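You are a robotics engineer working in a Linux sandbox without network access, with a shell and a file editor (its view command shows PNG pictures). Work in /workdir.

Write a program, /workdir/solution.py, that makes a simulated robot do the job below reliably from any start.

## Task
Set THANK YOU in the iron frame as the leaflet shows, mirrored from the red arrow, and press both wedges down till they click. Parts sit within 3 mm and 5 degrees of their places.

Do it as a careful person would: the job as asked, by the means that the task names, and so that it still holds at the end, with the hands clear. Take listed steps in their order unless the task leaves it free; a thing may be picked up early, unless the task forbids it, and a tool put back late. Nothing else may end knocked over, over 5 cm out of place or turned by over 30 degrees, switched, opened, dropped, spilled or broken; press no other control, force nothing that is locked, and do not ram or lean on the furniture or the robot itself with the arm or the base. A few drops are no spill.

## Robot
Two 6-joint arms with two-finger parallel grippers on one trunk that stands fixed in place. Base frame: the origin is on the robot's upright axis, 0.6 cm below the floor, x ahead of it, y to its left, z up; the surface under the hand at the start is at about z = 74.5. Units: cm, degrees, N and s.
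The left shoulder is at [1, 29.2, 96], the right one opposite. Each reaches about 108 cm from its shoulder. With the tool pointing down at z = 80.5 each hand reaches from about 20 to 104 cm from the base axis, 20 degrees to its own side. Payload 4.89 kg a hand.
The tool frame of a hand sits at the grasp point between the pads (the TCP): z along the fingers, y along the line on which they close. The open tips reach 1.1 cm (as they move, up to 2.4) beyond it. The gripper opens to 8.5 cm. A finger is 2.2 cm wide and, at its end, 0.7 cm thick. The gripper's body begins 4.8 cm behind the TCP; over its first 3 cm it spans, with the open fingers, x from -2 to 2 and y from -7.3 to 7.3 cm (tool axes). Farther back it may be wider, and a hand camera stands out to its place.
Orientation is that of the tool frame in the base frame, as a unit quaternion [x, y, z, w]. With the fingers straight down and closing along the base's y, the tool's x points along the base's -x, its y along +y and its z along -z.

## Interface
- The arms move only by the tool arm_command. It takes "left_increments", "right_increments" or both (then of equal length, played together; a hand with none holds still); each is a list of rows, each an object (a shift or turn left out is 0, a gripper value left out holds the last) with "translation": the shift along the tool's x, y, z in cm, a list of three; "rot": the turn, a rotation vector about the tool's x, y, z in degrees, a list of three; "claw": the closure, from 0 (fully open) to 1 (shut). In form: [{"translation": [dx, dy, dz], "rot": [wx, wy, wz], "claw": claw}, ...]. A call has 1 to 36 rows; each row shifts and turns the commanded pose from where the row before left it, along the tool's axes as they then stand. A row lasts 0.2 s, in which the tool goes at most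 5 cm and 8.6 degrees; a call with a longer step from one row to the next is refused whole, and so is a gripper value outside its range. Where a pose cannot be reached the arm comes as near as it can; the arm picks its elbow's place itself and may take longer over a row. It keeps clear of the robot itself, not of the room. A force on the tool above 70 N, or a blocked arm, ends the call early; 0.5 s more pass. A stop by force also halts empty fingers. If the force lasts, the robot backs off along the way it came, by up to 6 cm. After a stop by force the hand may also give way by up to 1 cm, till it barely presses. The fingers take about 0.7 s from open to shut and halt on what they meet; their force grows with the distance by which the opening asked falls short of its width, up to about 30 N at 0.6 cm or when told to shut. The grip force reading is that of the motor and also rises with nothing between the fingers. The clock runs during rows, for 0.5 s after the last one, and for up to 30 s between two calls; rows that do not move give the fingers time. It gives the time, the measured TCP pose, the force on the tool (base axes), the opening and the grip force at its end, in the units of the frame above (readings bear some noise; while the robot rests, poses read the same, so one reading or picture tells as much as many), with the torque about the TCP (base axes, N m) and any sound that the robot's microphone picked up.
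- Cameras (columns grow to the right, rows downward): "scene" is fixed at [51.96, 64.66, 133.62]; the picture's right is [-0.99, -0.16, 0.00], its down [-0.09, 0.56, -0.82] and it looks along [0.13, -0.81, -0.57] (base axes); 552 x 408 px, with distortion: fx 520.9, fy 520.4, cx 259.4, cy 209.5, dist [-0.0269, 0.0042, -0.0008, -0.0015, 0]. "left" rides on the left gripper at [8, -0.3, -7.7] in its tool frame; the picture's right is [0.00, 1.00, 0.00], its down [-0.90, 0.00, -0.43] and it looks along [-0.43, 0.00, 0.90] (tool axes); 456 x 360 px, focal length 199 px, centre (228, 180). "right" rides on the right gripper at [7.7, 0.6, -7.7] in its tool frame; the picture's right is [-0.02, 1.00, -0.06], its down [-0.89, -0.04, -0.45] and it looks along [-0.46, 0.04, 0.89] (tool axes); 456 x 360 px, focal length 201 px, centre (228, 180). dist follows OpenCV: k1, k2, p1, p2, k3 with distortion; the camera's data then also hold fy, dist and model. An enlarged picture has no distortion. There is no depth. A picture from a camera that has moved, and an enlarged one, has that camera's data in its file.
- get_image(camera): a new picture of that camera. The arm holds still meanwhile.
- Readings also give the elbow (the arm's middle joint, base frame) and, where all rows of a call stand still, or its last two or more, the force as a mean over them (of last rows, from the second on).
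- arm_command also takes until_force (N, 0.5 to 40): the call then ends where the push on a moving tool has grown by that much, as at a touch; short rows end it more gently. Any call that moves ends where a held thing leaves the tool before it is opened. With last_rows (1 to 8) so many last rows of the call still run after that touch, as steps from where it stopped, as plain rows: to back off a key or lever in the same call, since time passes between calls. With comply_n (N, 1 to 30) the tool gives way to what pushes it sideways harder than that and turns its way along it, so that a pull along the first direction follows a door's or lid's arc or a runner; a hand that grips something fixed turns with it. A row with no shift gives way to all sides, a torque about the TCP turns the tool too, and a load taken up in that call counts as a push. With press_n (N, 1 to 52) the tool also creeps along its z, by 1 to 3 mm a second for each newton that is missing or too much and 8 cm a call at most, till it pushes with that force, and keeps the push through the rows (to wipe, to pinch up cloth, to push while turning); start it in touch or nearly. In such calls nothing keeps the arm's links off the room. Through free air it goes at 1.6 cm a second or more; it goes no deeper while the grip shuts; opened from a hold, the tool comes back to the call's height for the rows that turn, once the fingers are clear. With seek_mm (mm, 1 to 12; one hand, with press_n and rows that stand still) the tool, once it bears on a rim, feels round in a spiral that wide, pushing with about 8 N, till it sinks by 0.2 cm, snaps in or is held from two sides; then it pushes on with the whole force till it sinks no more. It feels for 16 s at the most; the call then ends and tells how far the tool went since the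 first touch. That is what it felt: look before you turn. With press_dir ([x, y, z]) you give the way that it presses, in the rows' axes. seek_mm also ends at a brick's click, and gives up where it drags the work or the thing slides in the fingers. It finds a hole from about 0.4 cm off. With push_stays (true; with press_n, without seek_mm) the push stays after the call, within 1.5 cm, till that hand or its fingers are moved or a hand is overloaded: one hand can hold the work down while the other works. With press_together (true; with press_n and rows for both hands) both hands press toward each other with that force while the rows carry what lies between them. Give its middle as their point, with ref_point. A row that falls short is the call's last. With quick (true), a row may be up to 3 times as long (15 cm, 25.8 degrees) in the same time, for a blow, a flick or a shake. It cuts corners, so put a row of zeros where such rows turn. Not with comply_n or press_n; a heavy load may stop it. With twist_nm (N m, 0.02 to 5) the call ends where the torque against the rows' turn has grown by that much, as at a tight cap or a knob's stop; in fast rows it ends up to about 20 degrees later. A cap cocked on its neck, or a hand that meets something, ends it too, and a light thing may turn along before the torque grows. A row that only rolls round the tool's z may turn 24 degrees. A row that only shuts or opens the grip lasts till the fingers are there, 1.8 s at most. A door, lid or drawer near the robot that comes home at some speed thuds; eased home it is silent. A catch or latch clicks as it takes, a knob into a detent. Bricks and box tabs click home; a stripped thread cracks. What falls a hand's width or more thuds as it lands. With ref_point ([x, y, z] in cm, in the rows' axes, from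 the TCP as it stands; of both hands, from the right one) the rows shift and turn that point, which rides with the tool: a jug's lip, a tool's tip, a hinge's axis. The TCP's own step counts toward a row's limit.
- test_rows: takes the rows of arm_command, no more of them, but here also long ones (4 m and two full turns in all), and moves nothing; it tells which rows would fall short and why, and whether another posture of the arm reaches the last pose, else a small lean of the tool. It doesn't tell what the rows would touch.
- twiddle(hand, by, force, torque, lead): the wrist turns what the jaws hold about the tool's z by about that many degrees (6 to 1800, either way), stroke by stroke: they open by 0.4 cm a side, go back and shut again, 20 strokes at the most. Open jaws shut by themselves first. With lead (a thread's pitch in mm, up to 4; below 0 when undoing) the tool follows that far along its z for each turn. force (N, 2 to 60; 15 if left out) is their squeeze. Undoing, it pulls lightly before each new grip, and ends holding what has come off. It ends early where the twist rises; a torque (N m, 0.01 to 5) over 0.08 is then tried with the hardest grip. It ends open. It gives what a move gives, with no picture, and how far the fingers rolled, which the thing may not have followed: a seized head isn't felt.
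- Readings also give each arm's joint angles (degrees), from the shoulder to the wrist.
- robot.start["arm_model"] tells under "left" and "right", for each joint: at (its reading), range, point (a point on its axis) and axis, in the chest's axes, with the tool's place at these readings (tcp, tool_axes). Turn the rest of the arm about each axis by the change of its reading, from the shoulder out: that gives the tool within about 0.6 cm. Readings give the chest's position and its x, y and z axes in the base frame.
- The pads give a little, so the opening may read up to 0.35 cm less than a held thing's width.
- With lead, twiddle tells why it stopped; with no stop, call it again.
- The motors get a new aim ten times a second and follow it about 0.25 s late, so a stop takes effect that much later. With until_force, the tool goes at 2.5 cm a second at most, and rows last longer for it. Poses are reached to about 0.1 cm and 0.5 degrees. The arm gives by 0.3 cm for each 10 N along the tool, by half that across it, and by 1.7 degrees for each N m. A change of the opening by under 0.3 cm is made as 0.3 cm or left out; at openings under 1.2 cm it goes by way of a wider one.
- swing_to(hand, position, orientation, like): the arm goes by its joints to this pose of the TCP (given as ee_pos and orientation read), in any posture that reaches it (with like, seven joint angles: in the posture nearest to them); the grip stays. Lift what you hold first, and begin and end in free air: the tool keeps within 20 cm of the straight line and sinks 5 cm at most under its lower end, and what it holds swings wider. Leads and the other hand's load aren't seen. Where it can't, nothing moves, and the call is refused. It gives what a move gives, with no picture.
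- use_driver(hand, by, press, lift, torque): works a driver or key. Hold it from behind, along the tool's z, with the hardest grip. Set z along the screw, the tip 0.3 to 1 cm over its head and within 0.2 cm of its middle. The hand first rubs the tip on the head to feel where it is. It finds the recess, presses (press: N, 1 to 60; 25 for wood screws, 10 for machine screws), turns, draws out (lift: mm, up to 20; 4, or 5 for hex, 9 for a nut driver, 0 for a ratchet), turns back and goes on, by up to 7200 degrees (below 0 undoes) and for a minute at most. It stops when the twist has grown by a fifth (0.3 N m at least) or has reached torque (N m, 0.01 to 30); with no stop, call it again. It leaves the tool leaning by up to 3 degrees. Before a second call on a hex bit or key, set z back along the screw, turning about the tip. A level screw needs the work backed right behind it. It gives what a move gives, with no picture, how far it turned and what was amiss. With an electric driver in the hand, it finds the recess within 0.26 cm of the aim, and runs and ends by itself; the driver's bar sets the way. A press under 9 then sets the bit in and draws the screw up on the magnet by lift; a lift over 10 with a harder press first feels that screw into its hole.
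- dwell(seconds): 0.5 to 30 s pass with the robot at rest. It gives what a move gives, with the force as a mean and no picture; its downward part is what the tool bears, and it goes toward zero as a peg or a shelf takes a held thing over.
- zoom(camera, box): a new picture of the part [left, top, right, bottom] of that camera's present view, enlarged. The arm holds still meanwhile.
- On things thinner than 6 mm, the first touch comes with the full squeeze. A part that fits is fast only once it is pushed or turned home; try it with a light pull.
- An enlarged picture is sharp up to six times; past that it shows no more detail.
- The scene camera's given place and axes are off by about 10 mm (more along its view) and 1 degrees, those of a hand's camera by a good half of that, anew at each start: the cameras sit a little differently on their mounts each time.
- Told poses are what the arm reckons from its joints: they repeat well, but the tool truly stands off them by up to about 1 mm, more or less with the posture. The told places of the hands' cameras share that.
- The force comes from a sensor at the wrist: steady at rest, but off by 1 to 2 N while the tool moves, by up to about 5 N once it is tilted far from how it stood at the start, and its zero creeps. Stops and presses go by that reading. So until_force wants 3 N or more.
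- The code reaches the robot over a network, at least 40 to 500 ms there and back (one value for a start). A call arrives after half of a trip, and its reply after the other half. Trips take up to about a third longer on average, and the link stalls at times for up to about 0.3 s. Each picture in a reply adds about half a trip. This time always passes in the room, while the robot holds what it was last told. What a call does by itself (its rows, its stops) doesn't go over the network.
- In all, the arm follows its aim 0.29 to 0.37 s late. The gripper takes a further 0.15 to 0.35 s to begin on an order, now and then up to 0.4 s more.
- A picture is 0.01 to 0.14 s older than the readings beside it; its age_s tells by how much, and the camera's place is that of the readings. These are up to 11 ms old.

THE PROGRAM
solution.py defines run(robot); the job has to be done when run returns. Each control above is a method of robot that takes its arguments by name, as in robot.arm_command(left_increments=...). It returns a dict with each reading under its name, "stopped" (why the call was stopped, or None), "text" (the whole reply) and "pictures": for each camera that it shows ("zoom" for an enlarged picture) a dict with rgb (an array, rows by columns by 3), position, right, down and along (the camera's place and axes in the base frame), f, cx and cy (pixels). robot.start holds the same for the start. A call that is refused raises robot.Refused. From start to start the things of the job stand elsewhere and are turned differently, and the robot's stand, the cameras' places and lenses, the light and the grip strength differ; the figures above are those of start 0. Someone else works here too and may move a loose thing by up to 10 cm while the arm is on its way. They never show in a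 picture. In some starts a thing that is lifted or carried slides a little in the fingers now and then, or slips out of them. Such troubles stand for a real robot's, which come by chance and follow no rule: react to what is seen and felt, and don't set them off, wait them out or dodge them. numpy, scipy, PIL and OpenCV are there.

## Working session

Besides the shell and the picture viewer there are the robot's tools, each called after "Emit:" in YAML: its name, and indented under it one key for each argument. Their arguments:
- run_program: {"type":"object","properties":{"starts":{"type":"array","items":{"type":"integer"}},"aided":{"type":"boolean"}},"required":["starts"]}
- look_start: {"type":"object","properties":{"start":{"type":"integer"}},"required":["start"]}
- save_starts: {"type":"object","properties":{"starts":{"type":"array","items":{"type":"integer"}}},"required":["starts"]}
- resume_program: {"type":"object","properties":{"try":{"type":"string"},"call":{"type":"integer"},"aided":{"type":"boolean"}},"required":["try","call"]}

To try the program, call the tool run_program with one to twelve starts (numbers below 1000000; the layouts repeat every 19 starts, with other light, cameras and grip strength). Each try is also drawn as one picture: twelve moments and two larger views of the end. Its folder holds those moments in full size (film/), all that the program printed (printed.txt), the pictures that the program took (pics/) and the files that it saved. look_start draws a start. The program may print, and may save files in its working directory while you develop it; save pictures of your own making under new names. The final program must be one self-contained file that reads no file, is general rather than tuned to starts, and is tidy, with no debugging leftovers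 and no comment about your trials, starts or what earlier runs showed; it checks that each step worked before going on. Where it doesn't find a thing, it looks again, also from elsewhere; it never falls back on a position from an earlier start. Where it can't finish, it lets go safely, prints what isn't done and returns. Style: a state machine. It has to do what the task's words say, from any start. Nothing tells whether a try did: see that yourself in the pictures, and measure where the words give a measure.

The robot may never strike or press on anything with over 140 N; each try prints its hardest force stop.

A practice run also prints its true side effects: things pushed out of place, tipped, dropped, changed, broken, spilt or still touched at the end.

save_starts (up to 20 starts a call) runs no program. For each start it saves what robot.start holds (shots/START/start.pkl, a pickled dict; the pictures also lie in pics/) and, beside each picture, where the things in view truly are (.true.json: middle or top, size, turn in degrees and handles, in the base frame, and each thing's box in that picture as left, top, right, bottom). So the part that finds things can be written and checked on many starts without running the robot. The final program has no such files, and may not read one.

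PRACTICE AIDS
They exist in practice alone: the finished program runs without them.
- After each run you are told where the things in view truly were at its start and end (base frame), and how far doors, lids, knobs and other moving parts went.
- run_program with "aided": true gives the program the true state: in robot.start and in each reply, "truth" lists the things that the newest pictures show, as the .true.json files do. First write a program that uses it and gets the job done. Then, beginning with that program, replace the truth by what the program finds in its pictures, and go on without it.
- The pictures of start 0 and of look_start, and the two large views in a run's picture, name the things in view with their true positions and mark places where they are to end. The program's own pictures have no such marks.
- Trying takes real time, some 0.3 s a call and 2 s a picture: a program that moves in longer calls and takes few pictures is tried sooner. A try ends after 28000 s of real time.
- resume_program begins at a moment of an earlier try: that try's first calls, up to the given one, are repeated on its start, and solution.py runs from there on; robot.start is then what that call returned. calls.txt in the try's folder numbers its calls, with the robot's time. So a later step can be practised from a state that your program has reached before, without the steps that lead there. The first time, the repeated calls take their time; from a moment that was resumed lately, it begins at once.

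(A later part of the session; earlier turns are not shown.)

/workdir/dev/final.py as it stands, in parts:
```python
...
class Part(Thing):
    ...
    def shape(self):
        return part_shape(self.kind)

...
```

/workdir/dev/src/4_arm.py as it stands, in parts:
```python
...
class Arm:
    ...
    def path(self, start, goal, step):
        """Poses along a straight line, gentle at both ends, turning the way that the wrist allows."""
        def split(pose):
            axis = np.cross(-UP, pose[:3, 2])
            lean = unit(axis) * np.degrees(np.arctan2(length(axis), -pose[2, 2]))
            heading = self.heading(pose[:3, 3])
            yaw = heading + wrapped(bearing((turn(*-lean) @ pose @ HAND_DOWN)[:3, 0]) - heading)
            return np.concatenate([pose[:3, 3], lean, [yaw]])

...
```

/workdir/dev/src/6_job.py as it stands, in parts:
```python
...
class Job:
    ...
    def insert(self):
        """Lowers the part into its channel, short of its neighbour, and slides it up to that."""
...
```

Emit:
run_program:
  starts: [39,40,41,42,43,44,45,46,47,48]

```text
start 39: the program ran to its end; ended at 905 s after 413 calls; force stops 0; side effects: none; picture: runs/030_start39/film.png
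truly, at the start (base frame, cm): letter t block middle [72.7, -23.0, 75.8], turned -119.0 degrees; letter h block middle [60.8, 10.8, 75.8], turned 107.0 degrees; letter a block middle [92.4, -12.6, 75.8], turned 111.0 degrees; letter n block middle [88.5, 24.0, 75.5], turned -15.0 degrees; letter k block middle [64.9, -1.0, 75.8], turned 37.0 degrees; letter y block middle [87.1, -6.3, 75.8], turned 84.0 degrees; letter o block middle [61.9, 23.7, 75.8], turned 106.0 degrees; letter u block middle [73.8, -15.3, 75.8], turned 154.0 degrees; sprig block middle [58.5, 34.9, 75.8], turned -46.0 degrees; brass wedge middle [80.9, -22.7, 75.7], turned 139.0 degrees; brass wedge middle [89.1, -23.5, 75.7], turned -34.0 degrees; letter e block middle [80.1, -8.1, 75.7], turned -78.0 degrees; iron type frame middle [76.2, 7.8, 75.4], turned -76.0 degrees; letter l block middle [79.9, 25.6, 75.8], turned -71.0 degrees; green project board middle [75.7, 7.7, 74.2], turned -76.0 degrees
truly, at the end (base frame, cm): letter t block middle [80.7, 1.3, 76.3], turned -77.0 degrees; letter h block middle [80.2, 4.0, 76.3], turned 103.0 degrees; letter a block middle [79.4, 7.1, 76.3], turned -77.0 degrees; letter n block middle [78.6, 10.4, 76.3], turned -77.0 degrees; letter k block middle [77.9, 13.4, 76.3], turned -77.0 degrees; letter y block middle [75.1, 0.1, 76.3], turned -77.0 degrees; letter o block middle [74.5, 3.2, 76.3], turned 103.0 degrees; letter u block middle [73.7, 6.4, 76.3], turned -77.0 degrees; sprig block middle [72.6, 10.6, 76.3], turned -77.0 degrees; brass wedge middle [77.3, 15.8, 76.2], turned -76.0 degrees; brass wedge middle [71.7, 14.5, 76.2], turned -78.0 degrees
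Setback in pick: the O does not lie as it did
Setback in bring: stopped in row 8 (right hand): the held thing left the tool; the commanded pose is now the measured one
THANK YOU is set, and both wedges have clicked.

start 40: the program ran to its end; ended at 763 s after 411 calls; force stops 0; side effects: none; picture: runs/030_start40/film.png
truly, at the start (base frame, cm): letter t block middle [54.4, -5.3, 76.6], turned -65.0 degrees; letter h block middle [50.4, 5.5, 76.3], turned -75.0 degrees; letter a block middle [73.5, 23.8, 76.6], turned 44.0 degrees; letter n block middle [62.2, -24.0, 76.6], turned 111.0 degrees; letter k block middle [59.1, 28.7, 76.6], turned 15.0 degrees; letter y block middle [52.2, -19.7, 76.6], turned 43.0 degrees; letter o block middle [78.6, -18.8, 76.4], turned 144.0 degrees; letter u block middle [66.3, 33.1, 76.2], turned -94.0 degrees; sprig block middle [61.5, 17.1, 76.6], turned 96.0 degrees; brass wedge middle [80.0, -5.2, 76.3], turned 62.0 degrees; brass wedge middle [52.8, 2.1, 76.5], turned -10.0 degrees; letter e block middle [64.2, -17.8, 76.6], turned -98.0 degrees; iron type frame middle [65.7, -2.4, 76.2], turned -96.0 degrees; green project board middle [65.2, -2.3, 75.0], turned -96.0 degrees; letter l block middle [74.8, 12.3, 76.5], turned -91.0 degrees; beech feed block middle [69.5, 72.8, 77.1], turned -134.0 degrees
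truly, at the end (base frame, cm): letter t block middle [67.9, -9.8, 77.1], turned -96.0 degrees; letter h block middle [68.1, -7.1, 77.1], turned -95.0 degrees; letter a block middle [68.4, -4.0, 77.1], turned -95.0 degrees; letter n block middle [68.8, -0.8, 77.1], turned 85.0 degrees; letter k block middle [69.1, 2.3, 77.1], turned -96.0 degrees; letter y block middle [62.3, -9.1, 77.1], turned -96.0 degrees; letter o block middle [62.6, -6.1, 77.1], turned 84.0 degrees; letter u block middle [62.9, -2.9, 77.1], turned -96.0 degrees; sprig block middle [63.3, 1.3, 77.1], turned -96.0 degrees; brass wedge middle [63.7, 5.1, 77.0], turned 85.0 degrees; brass wedge middle [69.3, 4.6, 77.0], turned -96.0 degrees; beech feed block middle [69.5, 72.8, 77.1], turned -134.0 degrees
Setback in pick: the Y does not lie as it did
Setback in set_down: the wedge met something over the board
THANK YOU is set, and both wedges have clicked.

start 41: the program ran to its end; ended at 1068 s after 480 calls; force stops 0; side effects: none; picture: runs/030_start41/film.png
truly, at the start (base frame, cm): letter t block middle [78.0, -9.6, 75.7], turned -47.0 degrees; letter h block middle [47.3, -2.2, 75.8], turned 59.0 degrees; letter a block middle [77.9, -21.2, 75.5], turned 51.0 degrees; letter n block middle [75.5, 24.6, 75.1], turned 98.0 degrees; letter k block middle [48.0, -17.0, 75.6], turned 53.0 degrees; letter y block middle [52.5, 29.8, 75.9], turned -31.0 degrees; letter o block middle [66.7, -23.5, 75.1], turned 74.0 degrees; letter u block middle [74.0, 34.7, 75.6], turned 38.0 degrees; sprig block middle [57.6, 41.2, 75.9], turned -138.0 degrees; brass wedge middle [75.8, 16.8, 75.5], turned 126.0 degrees; brass wedge middle [54.6, -19.8, 75.8], turned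 -154.0 degrees; iron type frame middle [61.0, 13.1, 75.6], turned -84.0 degrees; green project board middle [60.6, 13.1, 74.4], turned -84.0 degrees; letter l block middle [67.1, 29.3, 76.0], turned -79.0 degrees; greeting leaflet middle [90.3, 16.0, 87.3], turned -84.0 degrees; letter e block middle [62.5, -2.3, 76.0], turned -86.0 degrees
truly, at the end (base frame, cm): letter t block middle [64.3, 6.8, 76.4], turned -84.0 degrees; letter h block middle [64.0, 9.2, 76.4], turned 96.0 degrees; letter a block middle [63.8, 12.1, 76.4], turned -84.0 degrees; letter n block middle [63.5, 15.1, 76.4], turned 95.0 degrees; letter k block middle [63.2, 18.0, 76.4], turned -84.0 degrees; letter y block middle [59.1, 6.4, 76.4], turned -84.0 degrees; letter o block middle [58.9, 9.2, 76.4], turned -84.0 degrees; letter u block middle [58.5, 12.2, 76.4], turned -84.0 degrees; sprig block middle [58.2, 16.1, 76.4], turned -84.0 degrees; brass wedge middle [57.8, 19.6, 76.3], turned 96.0 degrees; brass wedge middle [63.0, 20.1, 76.3], turned 95.0 degrees; beech feed block middle [49.0, 90.4, 76.4], turned -81.0 degrees
Setback in bring: stopped in row 5 (left hand): the held thing left the tool; the commanded pose is now the measured one
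Setback in pick: the T does not lie as it did
Setback in bring: stopped in row 5 (right hand): the held thing left the tool; the commanded pose is now the measured one
Setback in set_down: stopped in row 6 (left hand): the held thing left the tool; the commanded pose is now the measured one
THANK YOU is set, and both wedges have clicked.

start 42: the program ran to its end; ended at 996 s after 508 calls; force stops 0; side effects: none; picture: runs/030_start42/film.png
truly, at the start (base frame, cm): letter t block middle [61.2, -29.5, 75.6], turned 116.0 degrees; letter h block middle [76.4, 35.4, 75.6], turned 178.0 degrees; letter a block middle [75.5, -31.1, 75.6], turned 136.0 degrees; letter n block middle [54.7, 5.3, 75.6], turned -97.0 degrees; letter k block middle [80.8, -1.7, 75.2], turned -33.0 degrees; letter y block middle [81.8, 14.6, 75.2], turned -100.0 degrees; letter o block middle [61.1, -20.2, 75.6], turned 45.0 degrees; letter u block middle [50.2, 14.5, 74.8], turned 129.0 degrees; sprig block middle [58.9, 30.7, 75.6], turned 161.0 degrees; brass wedge middle [52.5, -2.9, 75.5], turned 1.0 degrees; brass wedge middle [81.0, -8.9, 74.6], turned -14.0 degrees; iron type frame middle [66.2, 4.9, 75.2], turned -93.0 degrees; green project board middle [65.8, 4.9, 74.1], turned -93.0 degrees; letter e block middle [65.3, -11.4, 75.6], turned -95.0 degrees; letter l block middle [74.7, 20.7, 75.6], turned -88.0 degrees
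truly, at the end (base frame, cm): letter t block middle [68.5, -2.1, 76.1], turned -93.0 degrees; letter h block middle [68.6, 0.4, 76.1], turned 86.0 degrees; letter a block middle [68.8, 3.3, 76.1], turned -93.0 degrees; letter n block middle [69.0, 6.4, 76.1], turned -94.0 degrees; letter k block middle [69.1, 9.3, 76.1], turned -93.0 degrees; letter y block middle [63.2, -1.6, 76.1], turned -94.0 degrees; letter o block middle [63.4, 1.2, 76.1], turned -94.0 degrees; letter u block middle [63.6, 4.2, 76.1], turned -94.0 degrees; sprig block middle [63.8, 8.2, 76.1], turned -94.0 degrees; brass wedge middle [69.3, 11.5, 76.0], turned -95.0 degrees; brass wedge middle [64.0, 11.9, 76.0], turned -93.0 degrees
Setback in bring: stopped in row 6 (left hand): the held thing left the tool; the commanded pose is now the measured one
Setback in pick: stopped in row 6 (right hand): the held thing left the tool; the commanded pose is now the measured one
Setback in pick: the O does not lie as it did
Setback in pick: stopped in row 6 (left hand): the held thing left the tool; the commanded pose is now the measured one
THANK YOU is set, and both wedges have clicked.

start 43: the program ran to its end; ended at 827 s after 382 calls; force stops 0; side effects: none; picture: runs/030_start43/film.png
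truly, at the start (base frame, cm): letter t block middle [35.7, -68.8, 75.0], turned -60.0 degrees; letter h block middle [39.3, -63.2, 75.0], turned 5.0 degrees; letter a block middle [52.0, -15.8, 75.0], turned 122.0 degrees; letter n block middle [51.3, -60.9, 75.0], turned -53.0 degrees; letter k block middle [72.8, -24.7, 75.0], turned 127.0 degrees; letter y block middle [33.4, -61.4, 75.0], turned 12.0 degrees; letter o block middle [55.6, -55.1, 75.0], turned 158.0 degrees; letter u block middle [58.3, -14.0, 75.0], turned 56.0 degrees; sprig block middle [72.4, -17.1, 75.0], turned 24.0 degrees; brass wedge middle [35.0, -35.7, 74.0], turned -41.0 degrees; brass wedge middle [34.7, -50.2, 74.9], turned 88.0 degrees; letter e block middle [43.5, -53.2, 74.9], turned -123.0 degrees; iron type frame middle [51.5, -39.8, 74.6], turned -121.0 degrees; green project board middle [51.1, -39.5, 73.5], turned -121.0 degrees; greeting leaflet middle [78.0, -47.7, 86.3], turned -119.0 degrees; letter l block middle [65.9, -30.2, 75.0], turned -116.0 degrees
truly, at the end (base frame, cm): letter t block middle [50.3, -47.0, 75.5], turned -121.0 degrees; letter h block middle [51.6, -44.8, 75.5], turned -121.0 degrees; letter a block middle [53.2, -42.3, 75.5], turned -121.0 degrees; letter n block middle [54.8, -39.6, 75.5], turned 59.0 degrees; letter k block middle [56.3, -37.1, 75.5], turned -121.0 degrees; letter y block middle [45.8, -44.2, 75.5], turned -121.0 degrees; letter o block middle [47.3, -41.7, 75.5], turned -121.0 degrees; letter u block middle [48.9, -39.0, 75.5], turned -121.0 degrees; sprig block middle [51.0, -35.5, 75.5], turned -121.0 degrees; brass wedge middle [52.8, -32.4, 75.4], turned -121.0 degrees; brass wedge middle [57.4, -35.1, 75.4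], turned 59.0 degrees; letter e block middle [43.5, -53.2, 74.9], turned -123.0 degrees; iron type frame middle [51.5, -39.8, 74.6], turned -121.0 degrees; green project board middle [51.1, -39.5, 73.5], turned -121.0 degrees
Setback in pick: the wedge does not lie as it did
THANK YOU is set, and both wedges have clicked.

start 44: the program ran to its end; ended at 648 s after 344 calls; force stops 0; side effects: none; picture: runs/030_start44/film.png
truly, at the start (base frame, cm): letter t block middle [83.6, -26.4, 74.7], turned 38.0 degrees; letter h block middle [50.4, 35.5, 75.3], turned -115.0 degrees; letter a block middle [62.5, 36.3, 75.4], turned 73.0 degrees; letter n block middle [52.8, 22.1, 75.2], turned 61.0 degrees; letter k block middle [58.5, 14.3, 75.4], turned -10.0 degrees; letter y block middle [55.2, 26.5, 75.4], turned -126.0 degrees; letter o block middle [61.4, -1.0, 75.4], turned 107.0 degrees; letter u block middle [81.0, 22.2, 75.4], turned -39.0 degrees; sprig block middle [60.1, 7.2, 75.4], turned 139.0 degrees; brass wedge middle [68.5, -14.3, 75.3], turned 26.0 degrees; brass wedge middle [86.1, -2.8, 75.3], turned -153.0 degrees; letter l block middle [76.4, 25.7, 75.5], turned -73.0 degrees; iron type frame middle [72.0, 9.0, 75.1], turned -78.0 degrees; green project board middle [71.6, 8.9, 73.9], turned -78.0 degrees; letter e block middle [75.3, -6.0, 75.4], turned -80.0 degrees; greeting leaflet middle [99.3, 15.6, 86.7], turned -79.0 degrees
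truly, at the end (base frame, cm): letter t block middle [76.4, 2.6, 75.9], turned -78.0 degrees; letter h block middle [75.8, 5.2, 75.9], turned -78.0 degrees; letter a block middle [75.1, 8.2, 75.9], turned -78.0 degrees; letter n block middle [74.5, 11.4, 75.9], turned -78.0 degrees; letter k block middle [73.8, 14.5, 75.9], turned -78.0 degrees; letter y block middle [70.8, 1.5, 75.9], turned -78.0 degrees; letter o block middle [70.1, 4.5, 75.9], turned -78.0 degrees; letter u block middle [69.4, 7.7, 75.9], turned -78.0 degrees; sprig block middle [68.5, 11.9, 75.9], turned -78.0 degrees; brass wedge middle [73.3, 16.8, 75.8], turned -78.0 degrees; brass wedge middle [67.8, 15.7, 75.8], turned 102.0 degrees
THANK YOU is set, and both wedges have clicked.

start 45: the program ran to its end; ended at 856 s after 369 calls; force stops 0; side effects: none; picture: runs/030_start45/film.png
truly, at the start (base frame, cm): letter t block middle [73.9, -33.2, 75.1], turned 73.0 degrees; letter h block middle [79.4, 3.8, 75.9], turned 12.0 degrees; letter a block middle [80.2, 33.9, 75.9], turned -17.0 degrees; letter n block middle [53.2, 15.9, 75.6], turned -167.0 degrees; letter k block middle [85.2, -19.2, 75.5], turned 166.0 degrees; letter y block middle [72.2, 29.2, 75.9], turned 130.0 degrees; letter o block middle [60.5, -26.3, 75.9], turned 2.0 degrees; letter u block middle [77.3, 38.9, 75.5], turned -70.0 degrees; sprig block middle [65.1, 28.4, 75.9], turned -175.0 degrees; brass wedge middle [80.8, -3.6, 75.7], turned 141.0 degrees; brass wedge middle [74.4, -26.6, 75.7], turned 172.0 degrees; iron type frame middle [69.4, 4.0, 75.5], turned -90.0 degrees; green project board middle [68.9, 4.0, 74.2], turned -90.0 degrees; letter l block middle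 [77.0, 19.3, 75.8], turned -85.0 degrees; letter e block middle [69.5, -11.4, 75.8], turned -92.0 degrees
truly, at the end (base frame, cm): letter t block middle [72.4, -3.5, 76.4], turned -90.0 degrees; letter h block middle [72.4, -0.8, 76.4], turned -90.0 degrees; letter a block middle [72.4, 2.4, 76.4], turned -90.0 degrees; letter n block middle [72.4, 5.8, 76.4], turned 90.0 degrees; letter k block middle [72.4, 9.0, 76.4], turned -90.0 degrees; letter y block middle [66.5, -3.4, 76.4], turned -90.0 degrees; letter o block middle [66.6, -0.2, 76.4], turned -90.0 degrees; letter u block middle [66.6, 3.1, 76.4], turned -90.0 degrees; sprig block middle [66.6, 7.6, 76.4], turned -90.0 degrees; brass wedge middle [66.5, 11.6, 76.3], turned 90.0 degrees; brass wedge middle [72.4, 11.6, 76.3], turned 91.0 degrees
THANK YOU is set, and both wedges have clicked.

start 46: the program ran to its end; ended at 762 s after 374 calls; force stops 0; side effects: none; picture: runs/030_start46/film.png
truly, at the start (base frame, cm): letter t block middle [77.9, 29.6, 75.9], turned 77.0 degrees; letter h block middle [62.7, 1.4, 75.9], turned 98.0 degrees; letter a block middle [56.4, -12.0, 75.9], turned -175.0 degrees; letter n block middle [53.0, -21.2, 75.9], turned -174.0 degrees; letter k block middle [72.8, -26.6, 75.9], turned 153.0 degrees; letter y block middle [62.8, -26.4, 75.9], turned -116.0 degrees; letter o block middle [73.1, 23.6, 75.9], turned -147.0 degrees; letter u block middle [90.9, 5.4, 75.8], turned 36.0 degrees; sprig block middle [72.3, 32.0, 75.9], turned 101.0 degrees; brass wedge middle [82.1, -16.0, 75.8], turned -7.0 degrees; brass wedge middle [77.3, -37.9, 75.5], turned 24.0 degrees; letter e block middle [70.1, -16.0, 75.9], turned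 -106.0 degrees; letter l block middle [85.3, 11.8, 76.0], turned -99.0 degrees; iron type frame middle [73.9, -1.1, 75.6], turned -104.0 degrees; green project board middle [73.4, -1.0, 74.4], turned -104.0 degrees
truly, at the end (base frame, cm): letter t block middle [74.9, -8.6, 76.4], turned -104.0 degrees; letter h block middle [75.5, -6.0, 76.4], turned -104.0 degrees; letter a block middle [76.3, -3.1, 76.4], turned -104.0 degrees; letter n block middle [77.0, 0.1, 76.4], turned 76.0 degrees; letter k block middle [77.8, 3.0, 76.4], turned -105.0 degrees; letter y block middle [69.5, -7.1, 76.4], turned -104.0 degrees; letter o block middle [70.3, -4.2, 76.4], turned 76.0 degrees; letter u block middle [71.1, -1.1, 76.4], turned -105.0 degrees; sprig block middle [72.1, 2.9, 76.4], turned -104.0 degrees; brass wedge middle [78.4, 5.3, 76.3], turned -105.0 degrees; brass wedge middle [73.0, 6.6, 76.3], turned 75.0 degrees
THANK YOU is set, and both wedges have clicked.

start 47: the program ran to its end; ended at 711 s after 360 calls; force stops 0; side effects: none; picture: runs/030_start47/film.png
truly, at the start (base frame, cm): letter t block middle [54.4, -12.2, 76.0], turned 178.0 degrees; letter h block middle [51.0, -18.8, 76.0], turned 146.0 degrees; letter a block middle [53.2, 36.3, 76.0], turned 38.0 degrees; letter n block middle [45.8, 11.0, 75.6], turned 160.0 degrees; letter k block middle [72.4, 17.0, 76.0], turned 168.0 degrees; letter y block middle [45.4, 31.1, 75.6], turned -168.0 degrees; letter o block middle [69.7, -19.0, 76.0], turned -27.0 degrees; letter u block middle [76.2, -10.3, 76.0], turned -86.0 degrees; sprig block middle [56.2, 46.2, 75.7], turned -17.0 degrees; brass wedge middle [63.9, -12.0, 75.9], turned -129.0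 degrees; brass wedge middle [76.7, -17.2, 75.9], turned 63.0 degrees; letter e block middle [63.0, -5.7, 76.0], turned -90.0 degrees; letter l block middle [69.3, 26.4, 76.0], turned -83.0 degrees; iron type frame middle [62.4, 10.2, 75.6], turned -88.0 degrees; green project board middle [61.9, 10.2, 74.5], turned -88.0 degrees; greeting leaflet middle [88.9, 15.4, 87.4], turned -86.0 degrees
truly, at the end (base frame, cm): letter t block middle [65.3, 3.6, 76.4], turned -88.0 degrees; letter h block middle [65.2, 6.1, 76.4], turned 93.0 degrees; letter a block middle [65.1, 9.0, 76.4], turned -87.0 degrees; letter n block middle [65.0, 12.0, 76.4], turned 92.0 degrees; letter k block middle [64.8, 15.0, 76.4], turned -88.0 degrees; letter y block middle [60.1, 3.5, 76.4], turned -87.0 degrees; letter o block middle [59.9, 6.3, 76.4], turned -87.0 degrees; letter u block middle [59.9, 9.3, 76.4], turned -88.0 degrees; sprig block middle [59.7, 13.3, 76.4], turned -88.0 degrees; brass wedge middle [64.7, 17.1, 76.3], turned -88.0 degrees; brass wedge middle [59.5, 16.9, 76.3], turned -88.0 degrees
THANK YOU is set, and both wedges have clicked.

start 48: the program ran to its end; ended at 751 s after 386 calls; force stops 0; side effects: none; picture: runs/030_start48/film.png
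truly, at the start (base frame, cm): letter t block middle [51.9, 8.4, 75.1], turned 178.0 degrees; letter h block middle [66.1, 41.1, 75.9], turned -40.0 degrees; letter a block middle [51.0, 15.7, 75.5], turned -12.0 degrees; letter n block middle [65.8, 33.5, 75.9], turned 93.0 degrees; letter k block middle [57.1, -8.5, 75.9], turned 107.0 degrees; letter y block middle [56.2, 3.9, 75.9], turned -40.0 degrees; letter o block middle [83.8, -12.3, 75.9], turned 51.0 degrees; letter u block middle [61.1, 47.4, 75.9], turned -165.0 degrees; sprig block middle [54.6, 38.4, 75.9], turned 6.0 degrees; brass wedge middle [78.9, 2.5, 75.8], turned 158.0 degrees; brass wedge middle [76.7, -14.7, 75.8], turned 93.0 degrees; iron type frame middle [67.9, 15.4, 75.5], turned -85.0 degrees; green project board middle [67.4, 15.3, 74.3], turned -85.0 degrees; letter l block middle [74.1, 32.3, 76.0], turned -80.0 degrees; letter e block middle [69.5, -0.8, 75.9], turned -87.0 degrees; greeting leaflet middle [95.4, 20.2, 87.2], turned -85.0 degrees
truly, at the end (base frame, cm): letter t block middle [71.3, 8.8, 76.4], turned -85.0 degrees; letter h block middle [71.0, 11.3, 76.4], turned -85.0 degrees; letter a block middle [70.8, 14.2, 76.4], turned -85.0 degrees; letter n block middle [70.5, 17.4, 76.4], turned 95.0 degrees; letter k block middle [70.2, 20.3, 76.4], turned -85.0 degrees; letter y block middle [65.9, 8.4, 76.4], turned -85.0 degrees; letter o block middle [65.7, 11.3, 76.4], turned -85.0 degrees; letter u block middle [65.3, 14.4, 76.4], turned -85.0 degrees; sprig block middle [64.9, 18.5, 76.4], turned -85.0 degrees; brass wedge middle [70.0, 22.6, 76.3], turned 94.0 degrees; brass wedge middle [64.6, 22.2, 76.3], turned -85.0 degrees
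Setback in pick: the fingers did not get hold of the K
THANK YOU is set, and both wedges have clicked.
```

View /workdir/runs/030_start42/film.png

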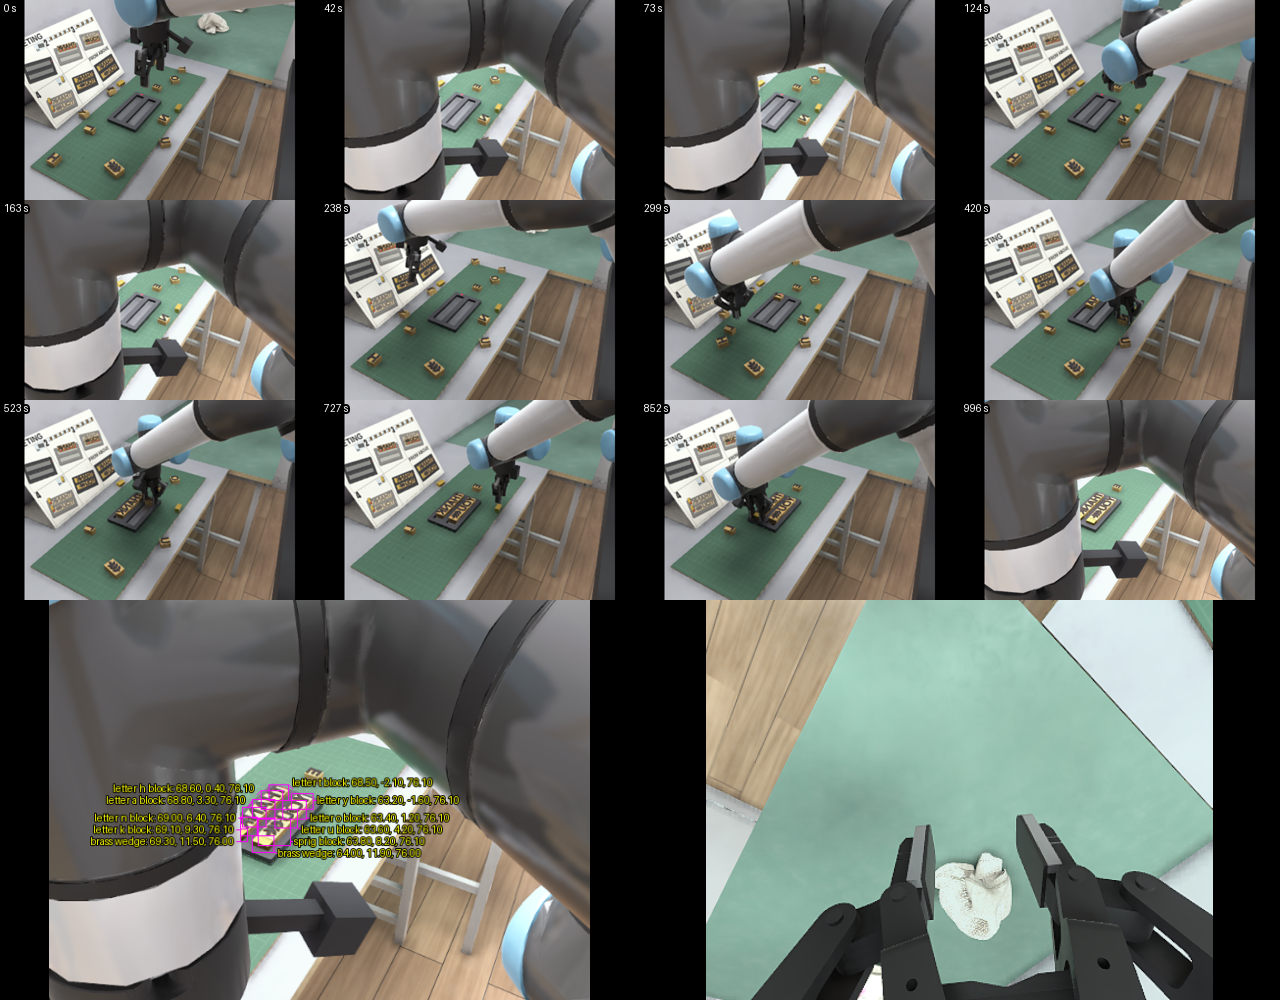

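```bash
cd /workdir; ls runs/030_start40 runs/030_start40/film; cat runs/030_start40/printed.txt; grep -n -i "stopp\|click\|snap\|thud" runs/030_start40/calls.txt | cut -c1-260 | head -40; head -5 runs/030_start40/calls.txt | cut -c1-300
```

```text
runs/030_start40:
calls.txt
film
film.png
pics
printed.txt
solution.py

runs/030_start40/film:
00_0s.png
01_26s.png
02_66s.png
03_97s.png
04_136s.png
05_181s.png
06_244s.png
07_307s.png
08_384s.png
09_474s.png
10_620s.png
11_763s.png
Setback in pick: the Y does not lie as it did
Setback in set_down: the wedge met something over the board
THANK YOU is set, and both wedges have clicked.
1 3.0 s arm_command
2 4.5 s arm_command
3 4.6 s zoom
4 6.9 s arm_command
5 7.0 s zoom
```

```bash
cd /workdir; cat > tmp/last.py <<'E'
import sys,glob,cv2,numpy as np
tiles=[]
for d in sorted(glob.glob(f'runs/{sys.argv[1]}_start*')):
    p=sorted(glob.glob(d+'/pics/*.png'))[-1]
    im=cv2.imread(p); s=min(400/im.shape[1],330/im.shape[0]); im=cv2.resize(im,None,fx=s,fy=s,interpolation=cv2.INTER_AREA)
    t=np.zeros((330,400,3),np.uint8); t[:im.shape[0],:im.shape[1]]=im
    cv2.putText(t,d.split('start')[1],(5,25),0,0.9,(0,255,255),2); tiles.append(t)
while len(tiles)%4: tiles.append(tiles[0]*0)
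cv2.imwrite('tmp/last.png',np.vstack([np.hstack(tiles[i:i+4]) for i in range(0,len(tiles),4)]))
E
python3 tmp/last.py 030
cat > tmp/meas.py <<'E'
import sys,numpy as np
sys.path.insert(0,'/workdir/dev'); import final as S
def check(n,frame,pts):
    pts=np.array(pts).reshape(-1,2); best=None
    slots=np.array([(s.x,s.y) for s in S.SLOTS])
    a=np.radians(frame[2]); R=np.array([[np.cos(a),-np.sin(a)],[np.sin(a),np.cos(a)]])
    loc=(pts-frame[:2])@R
    if loc[9,1]<0: loc[[9,10]]=loc[[10,9]]
    k=(loc*slots).sum()/(slots**2).sum()
    e=loc-k*slots
    print(n,'scale %.3f'%k,'worst mm %.1f'%(10*np.linalg.norm(e,axis=1).max()),'mean shift',np.round(10*e.mean(0),1),'worst w/o shift %.1f'%(10*np.linalg.norm(e-e.mean(0),axis=1).max()))
if __name__=='__main__':
    check(39,(76.2,7.8,-76.5),[80.7,1.3,80.2,4.0,79.4,7.1,78.6,10.4,77.9,13.4,75.1,0.1,74.5,3.2,73.7,6.4,72.6,10.6,77.3,15.8,71.7,14.5])
    check(40,(65.7,-2.4,-96),[67.9,-9.8,68.1,-7.1,68.4,-4.0,68.8,-0.8,69.1,2.3,62.3,-9.1,62.6,-6.1,62.9,-2.9,63.3,1.3,63.7,5.1,69.3,4.6])
    check(41,(61.0,13.1,-84),[64.3,6.8,64.0,9.2,63.8,12.1,63.5,15.1,63.2,18.0,59.1,6.4,58.9,9.2,58.5,12.2,58.2,16.1,57.8,19.6,63.0,20.1])
    check(42,(66.2,4.9,-93),[68.5,-2.1,68.6,0.4,68.8,3.3,69.0,6.4,69.1,9.3,63.2,-1.6,63.4,1.2,63.6,4.2,63.8,8.2,69.3,11.5,64.0,11.9])
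    check(43,(51.5,-39.8,-121),[50.3,-47.0,51.6,-44.8,53.2,-42.3,54.8,-39.6,56.3,-37.1,45.8,-44.2,47.3,-41.7,48.9,-39.0,51.0,-35.5,52.8,-32.4,57.4,-35.1])
    check(44,(72.0,9.0,-78),[76.4,2.6,75.8,5.2,75.1,8.2,74.5,11.4,73.8,14.5,70.8,1.5,70.1,4.5,69.4,7.7,68.5,11.9,73.3,16.8,67.8,15.7])
    check(45,(69.4,4.0,-90),[72.4,-3.5,72.4,-0.8,72.4,2.4,72.4,5.8,72.4,9.0,66.5,-3.4,66.6,-0.2,66.6,3.1,66.6,7.6,66.5,11.6,72.4,11.6])
    check(46,(73.9,-1.1,-104),[74.9,-8.6,75.5,-6.0,76.3,-3.1,77.0,0.1,77.8,3.0,69.5,-7.1,70.3,-4.2,71.1,-1.1,72.1,2.9,78.4,5.3,73.0,6.6])
    check(47,(62.4,10.2,-88),[65.3,3.6,65.2,6.1,65.1,9.0,65.0,12.0,64.8,15.0,60.1,3.5,59.9,6.3,59.9,9.3,59.7,13.3,64.7,17.1,59.5,16.9])
    check(48,(67.9,15.4,-85),[71.3,8.8,71.0,11.3,70.8,14.2,70.5,17.4,70.2,20.3,65.9,8.4,65.7,11.3,65.3,14.4,64.9,18.5,70.0,22.6,64.6,22.2])
E
python3 tmp/meas.py; ls runs/030_start40/pics | wc -l
```

```text
39 scale 1.047 worst mm 1.6 mean shift [0.6 0.7] worst w/o shift 0.9
40 scale 1.017 worst mm 1.7 mean shift [0.5 0.8] worst w/o shift 1.3
41 scale 0.943 worst mm 1.4 mean shift [0.4 0.7] worst w/o shift 1.0
42 scale 0.959 worst mm 2.2 mean shift [1.7 0.5] worst w/o shift 1.3
43 scale 0.974 worst mm 0.7 mean shift [0.1 0.2] worst w/o shift 0.8
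44 scale 1.028 worst mm 1.8 mean shift [0.5 0.7] worst w/o shift 1.0
45 scale 1.062 worst mm 2.6 mean shift [1.5 0.8] worst w/o shift 1.0
46 scale 1.004 worst mm 1.1 mean shift [0.2 0.2] worst w/o shift 0.9
47 scale 0.951 worst mm 2.0 mean shift [0.9 0.2] worst w/o shift 1.2
48 scale 0.980 worst mm 1.9 mean shift [1.  0.5] worst w/o shift 1.0
266
```

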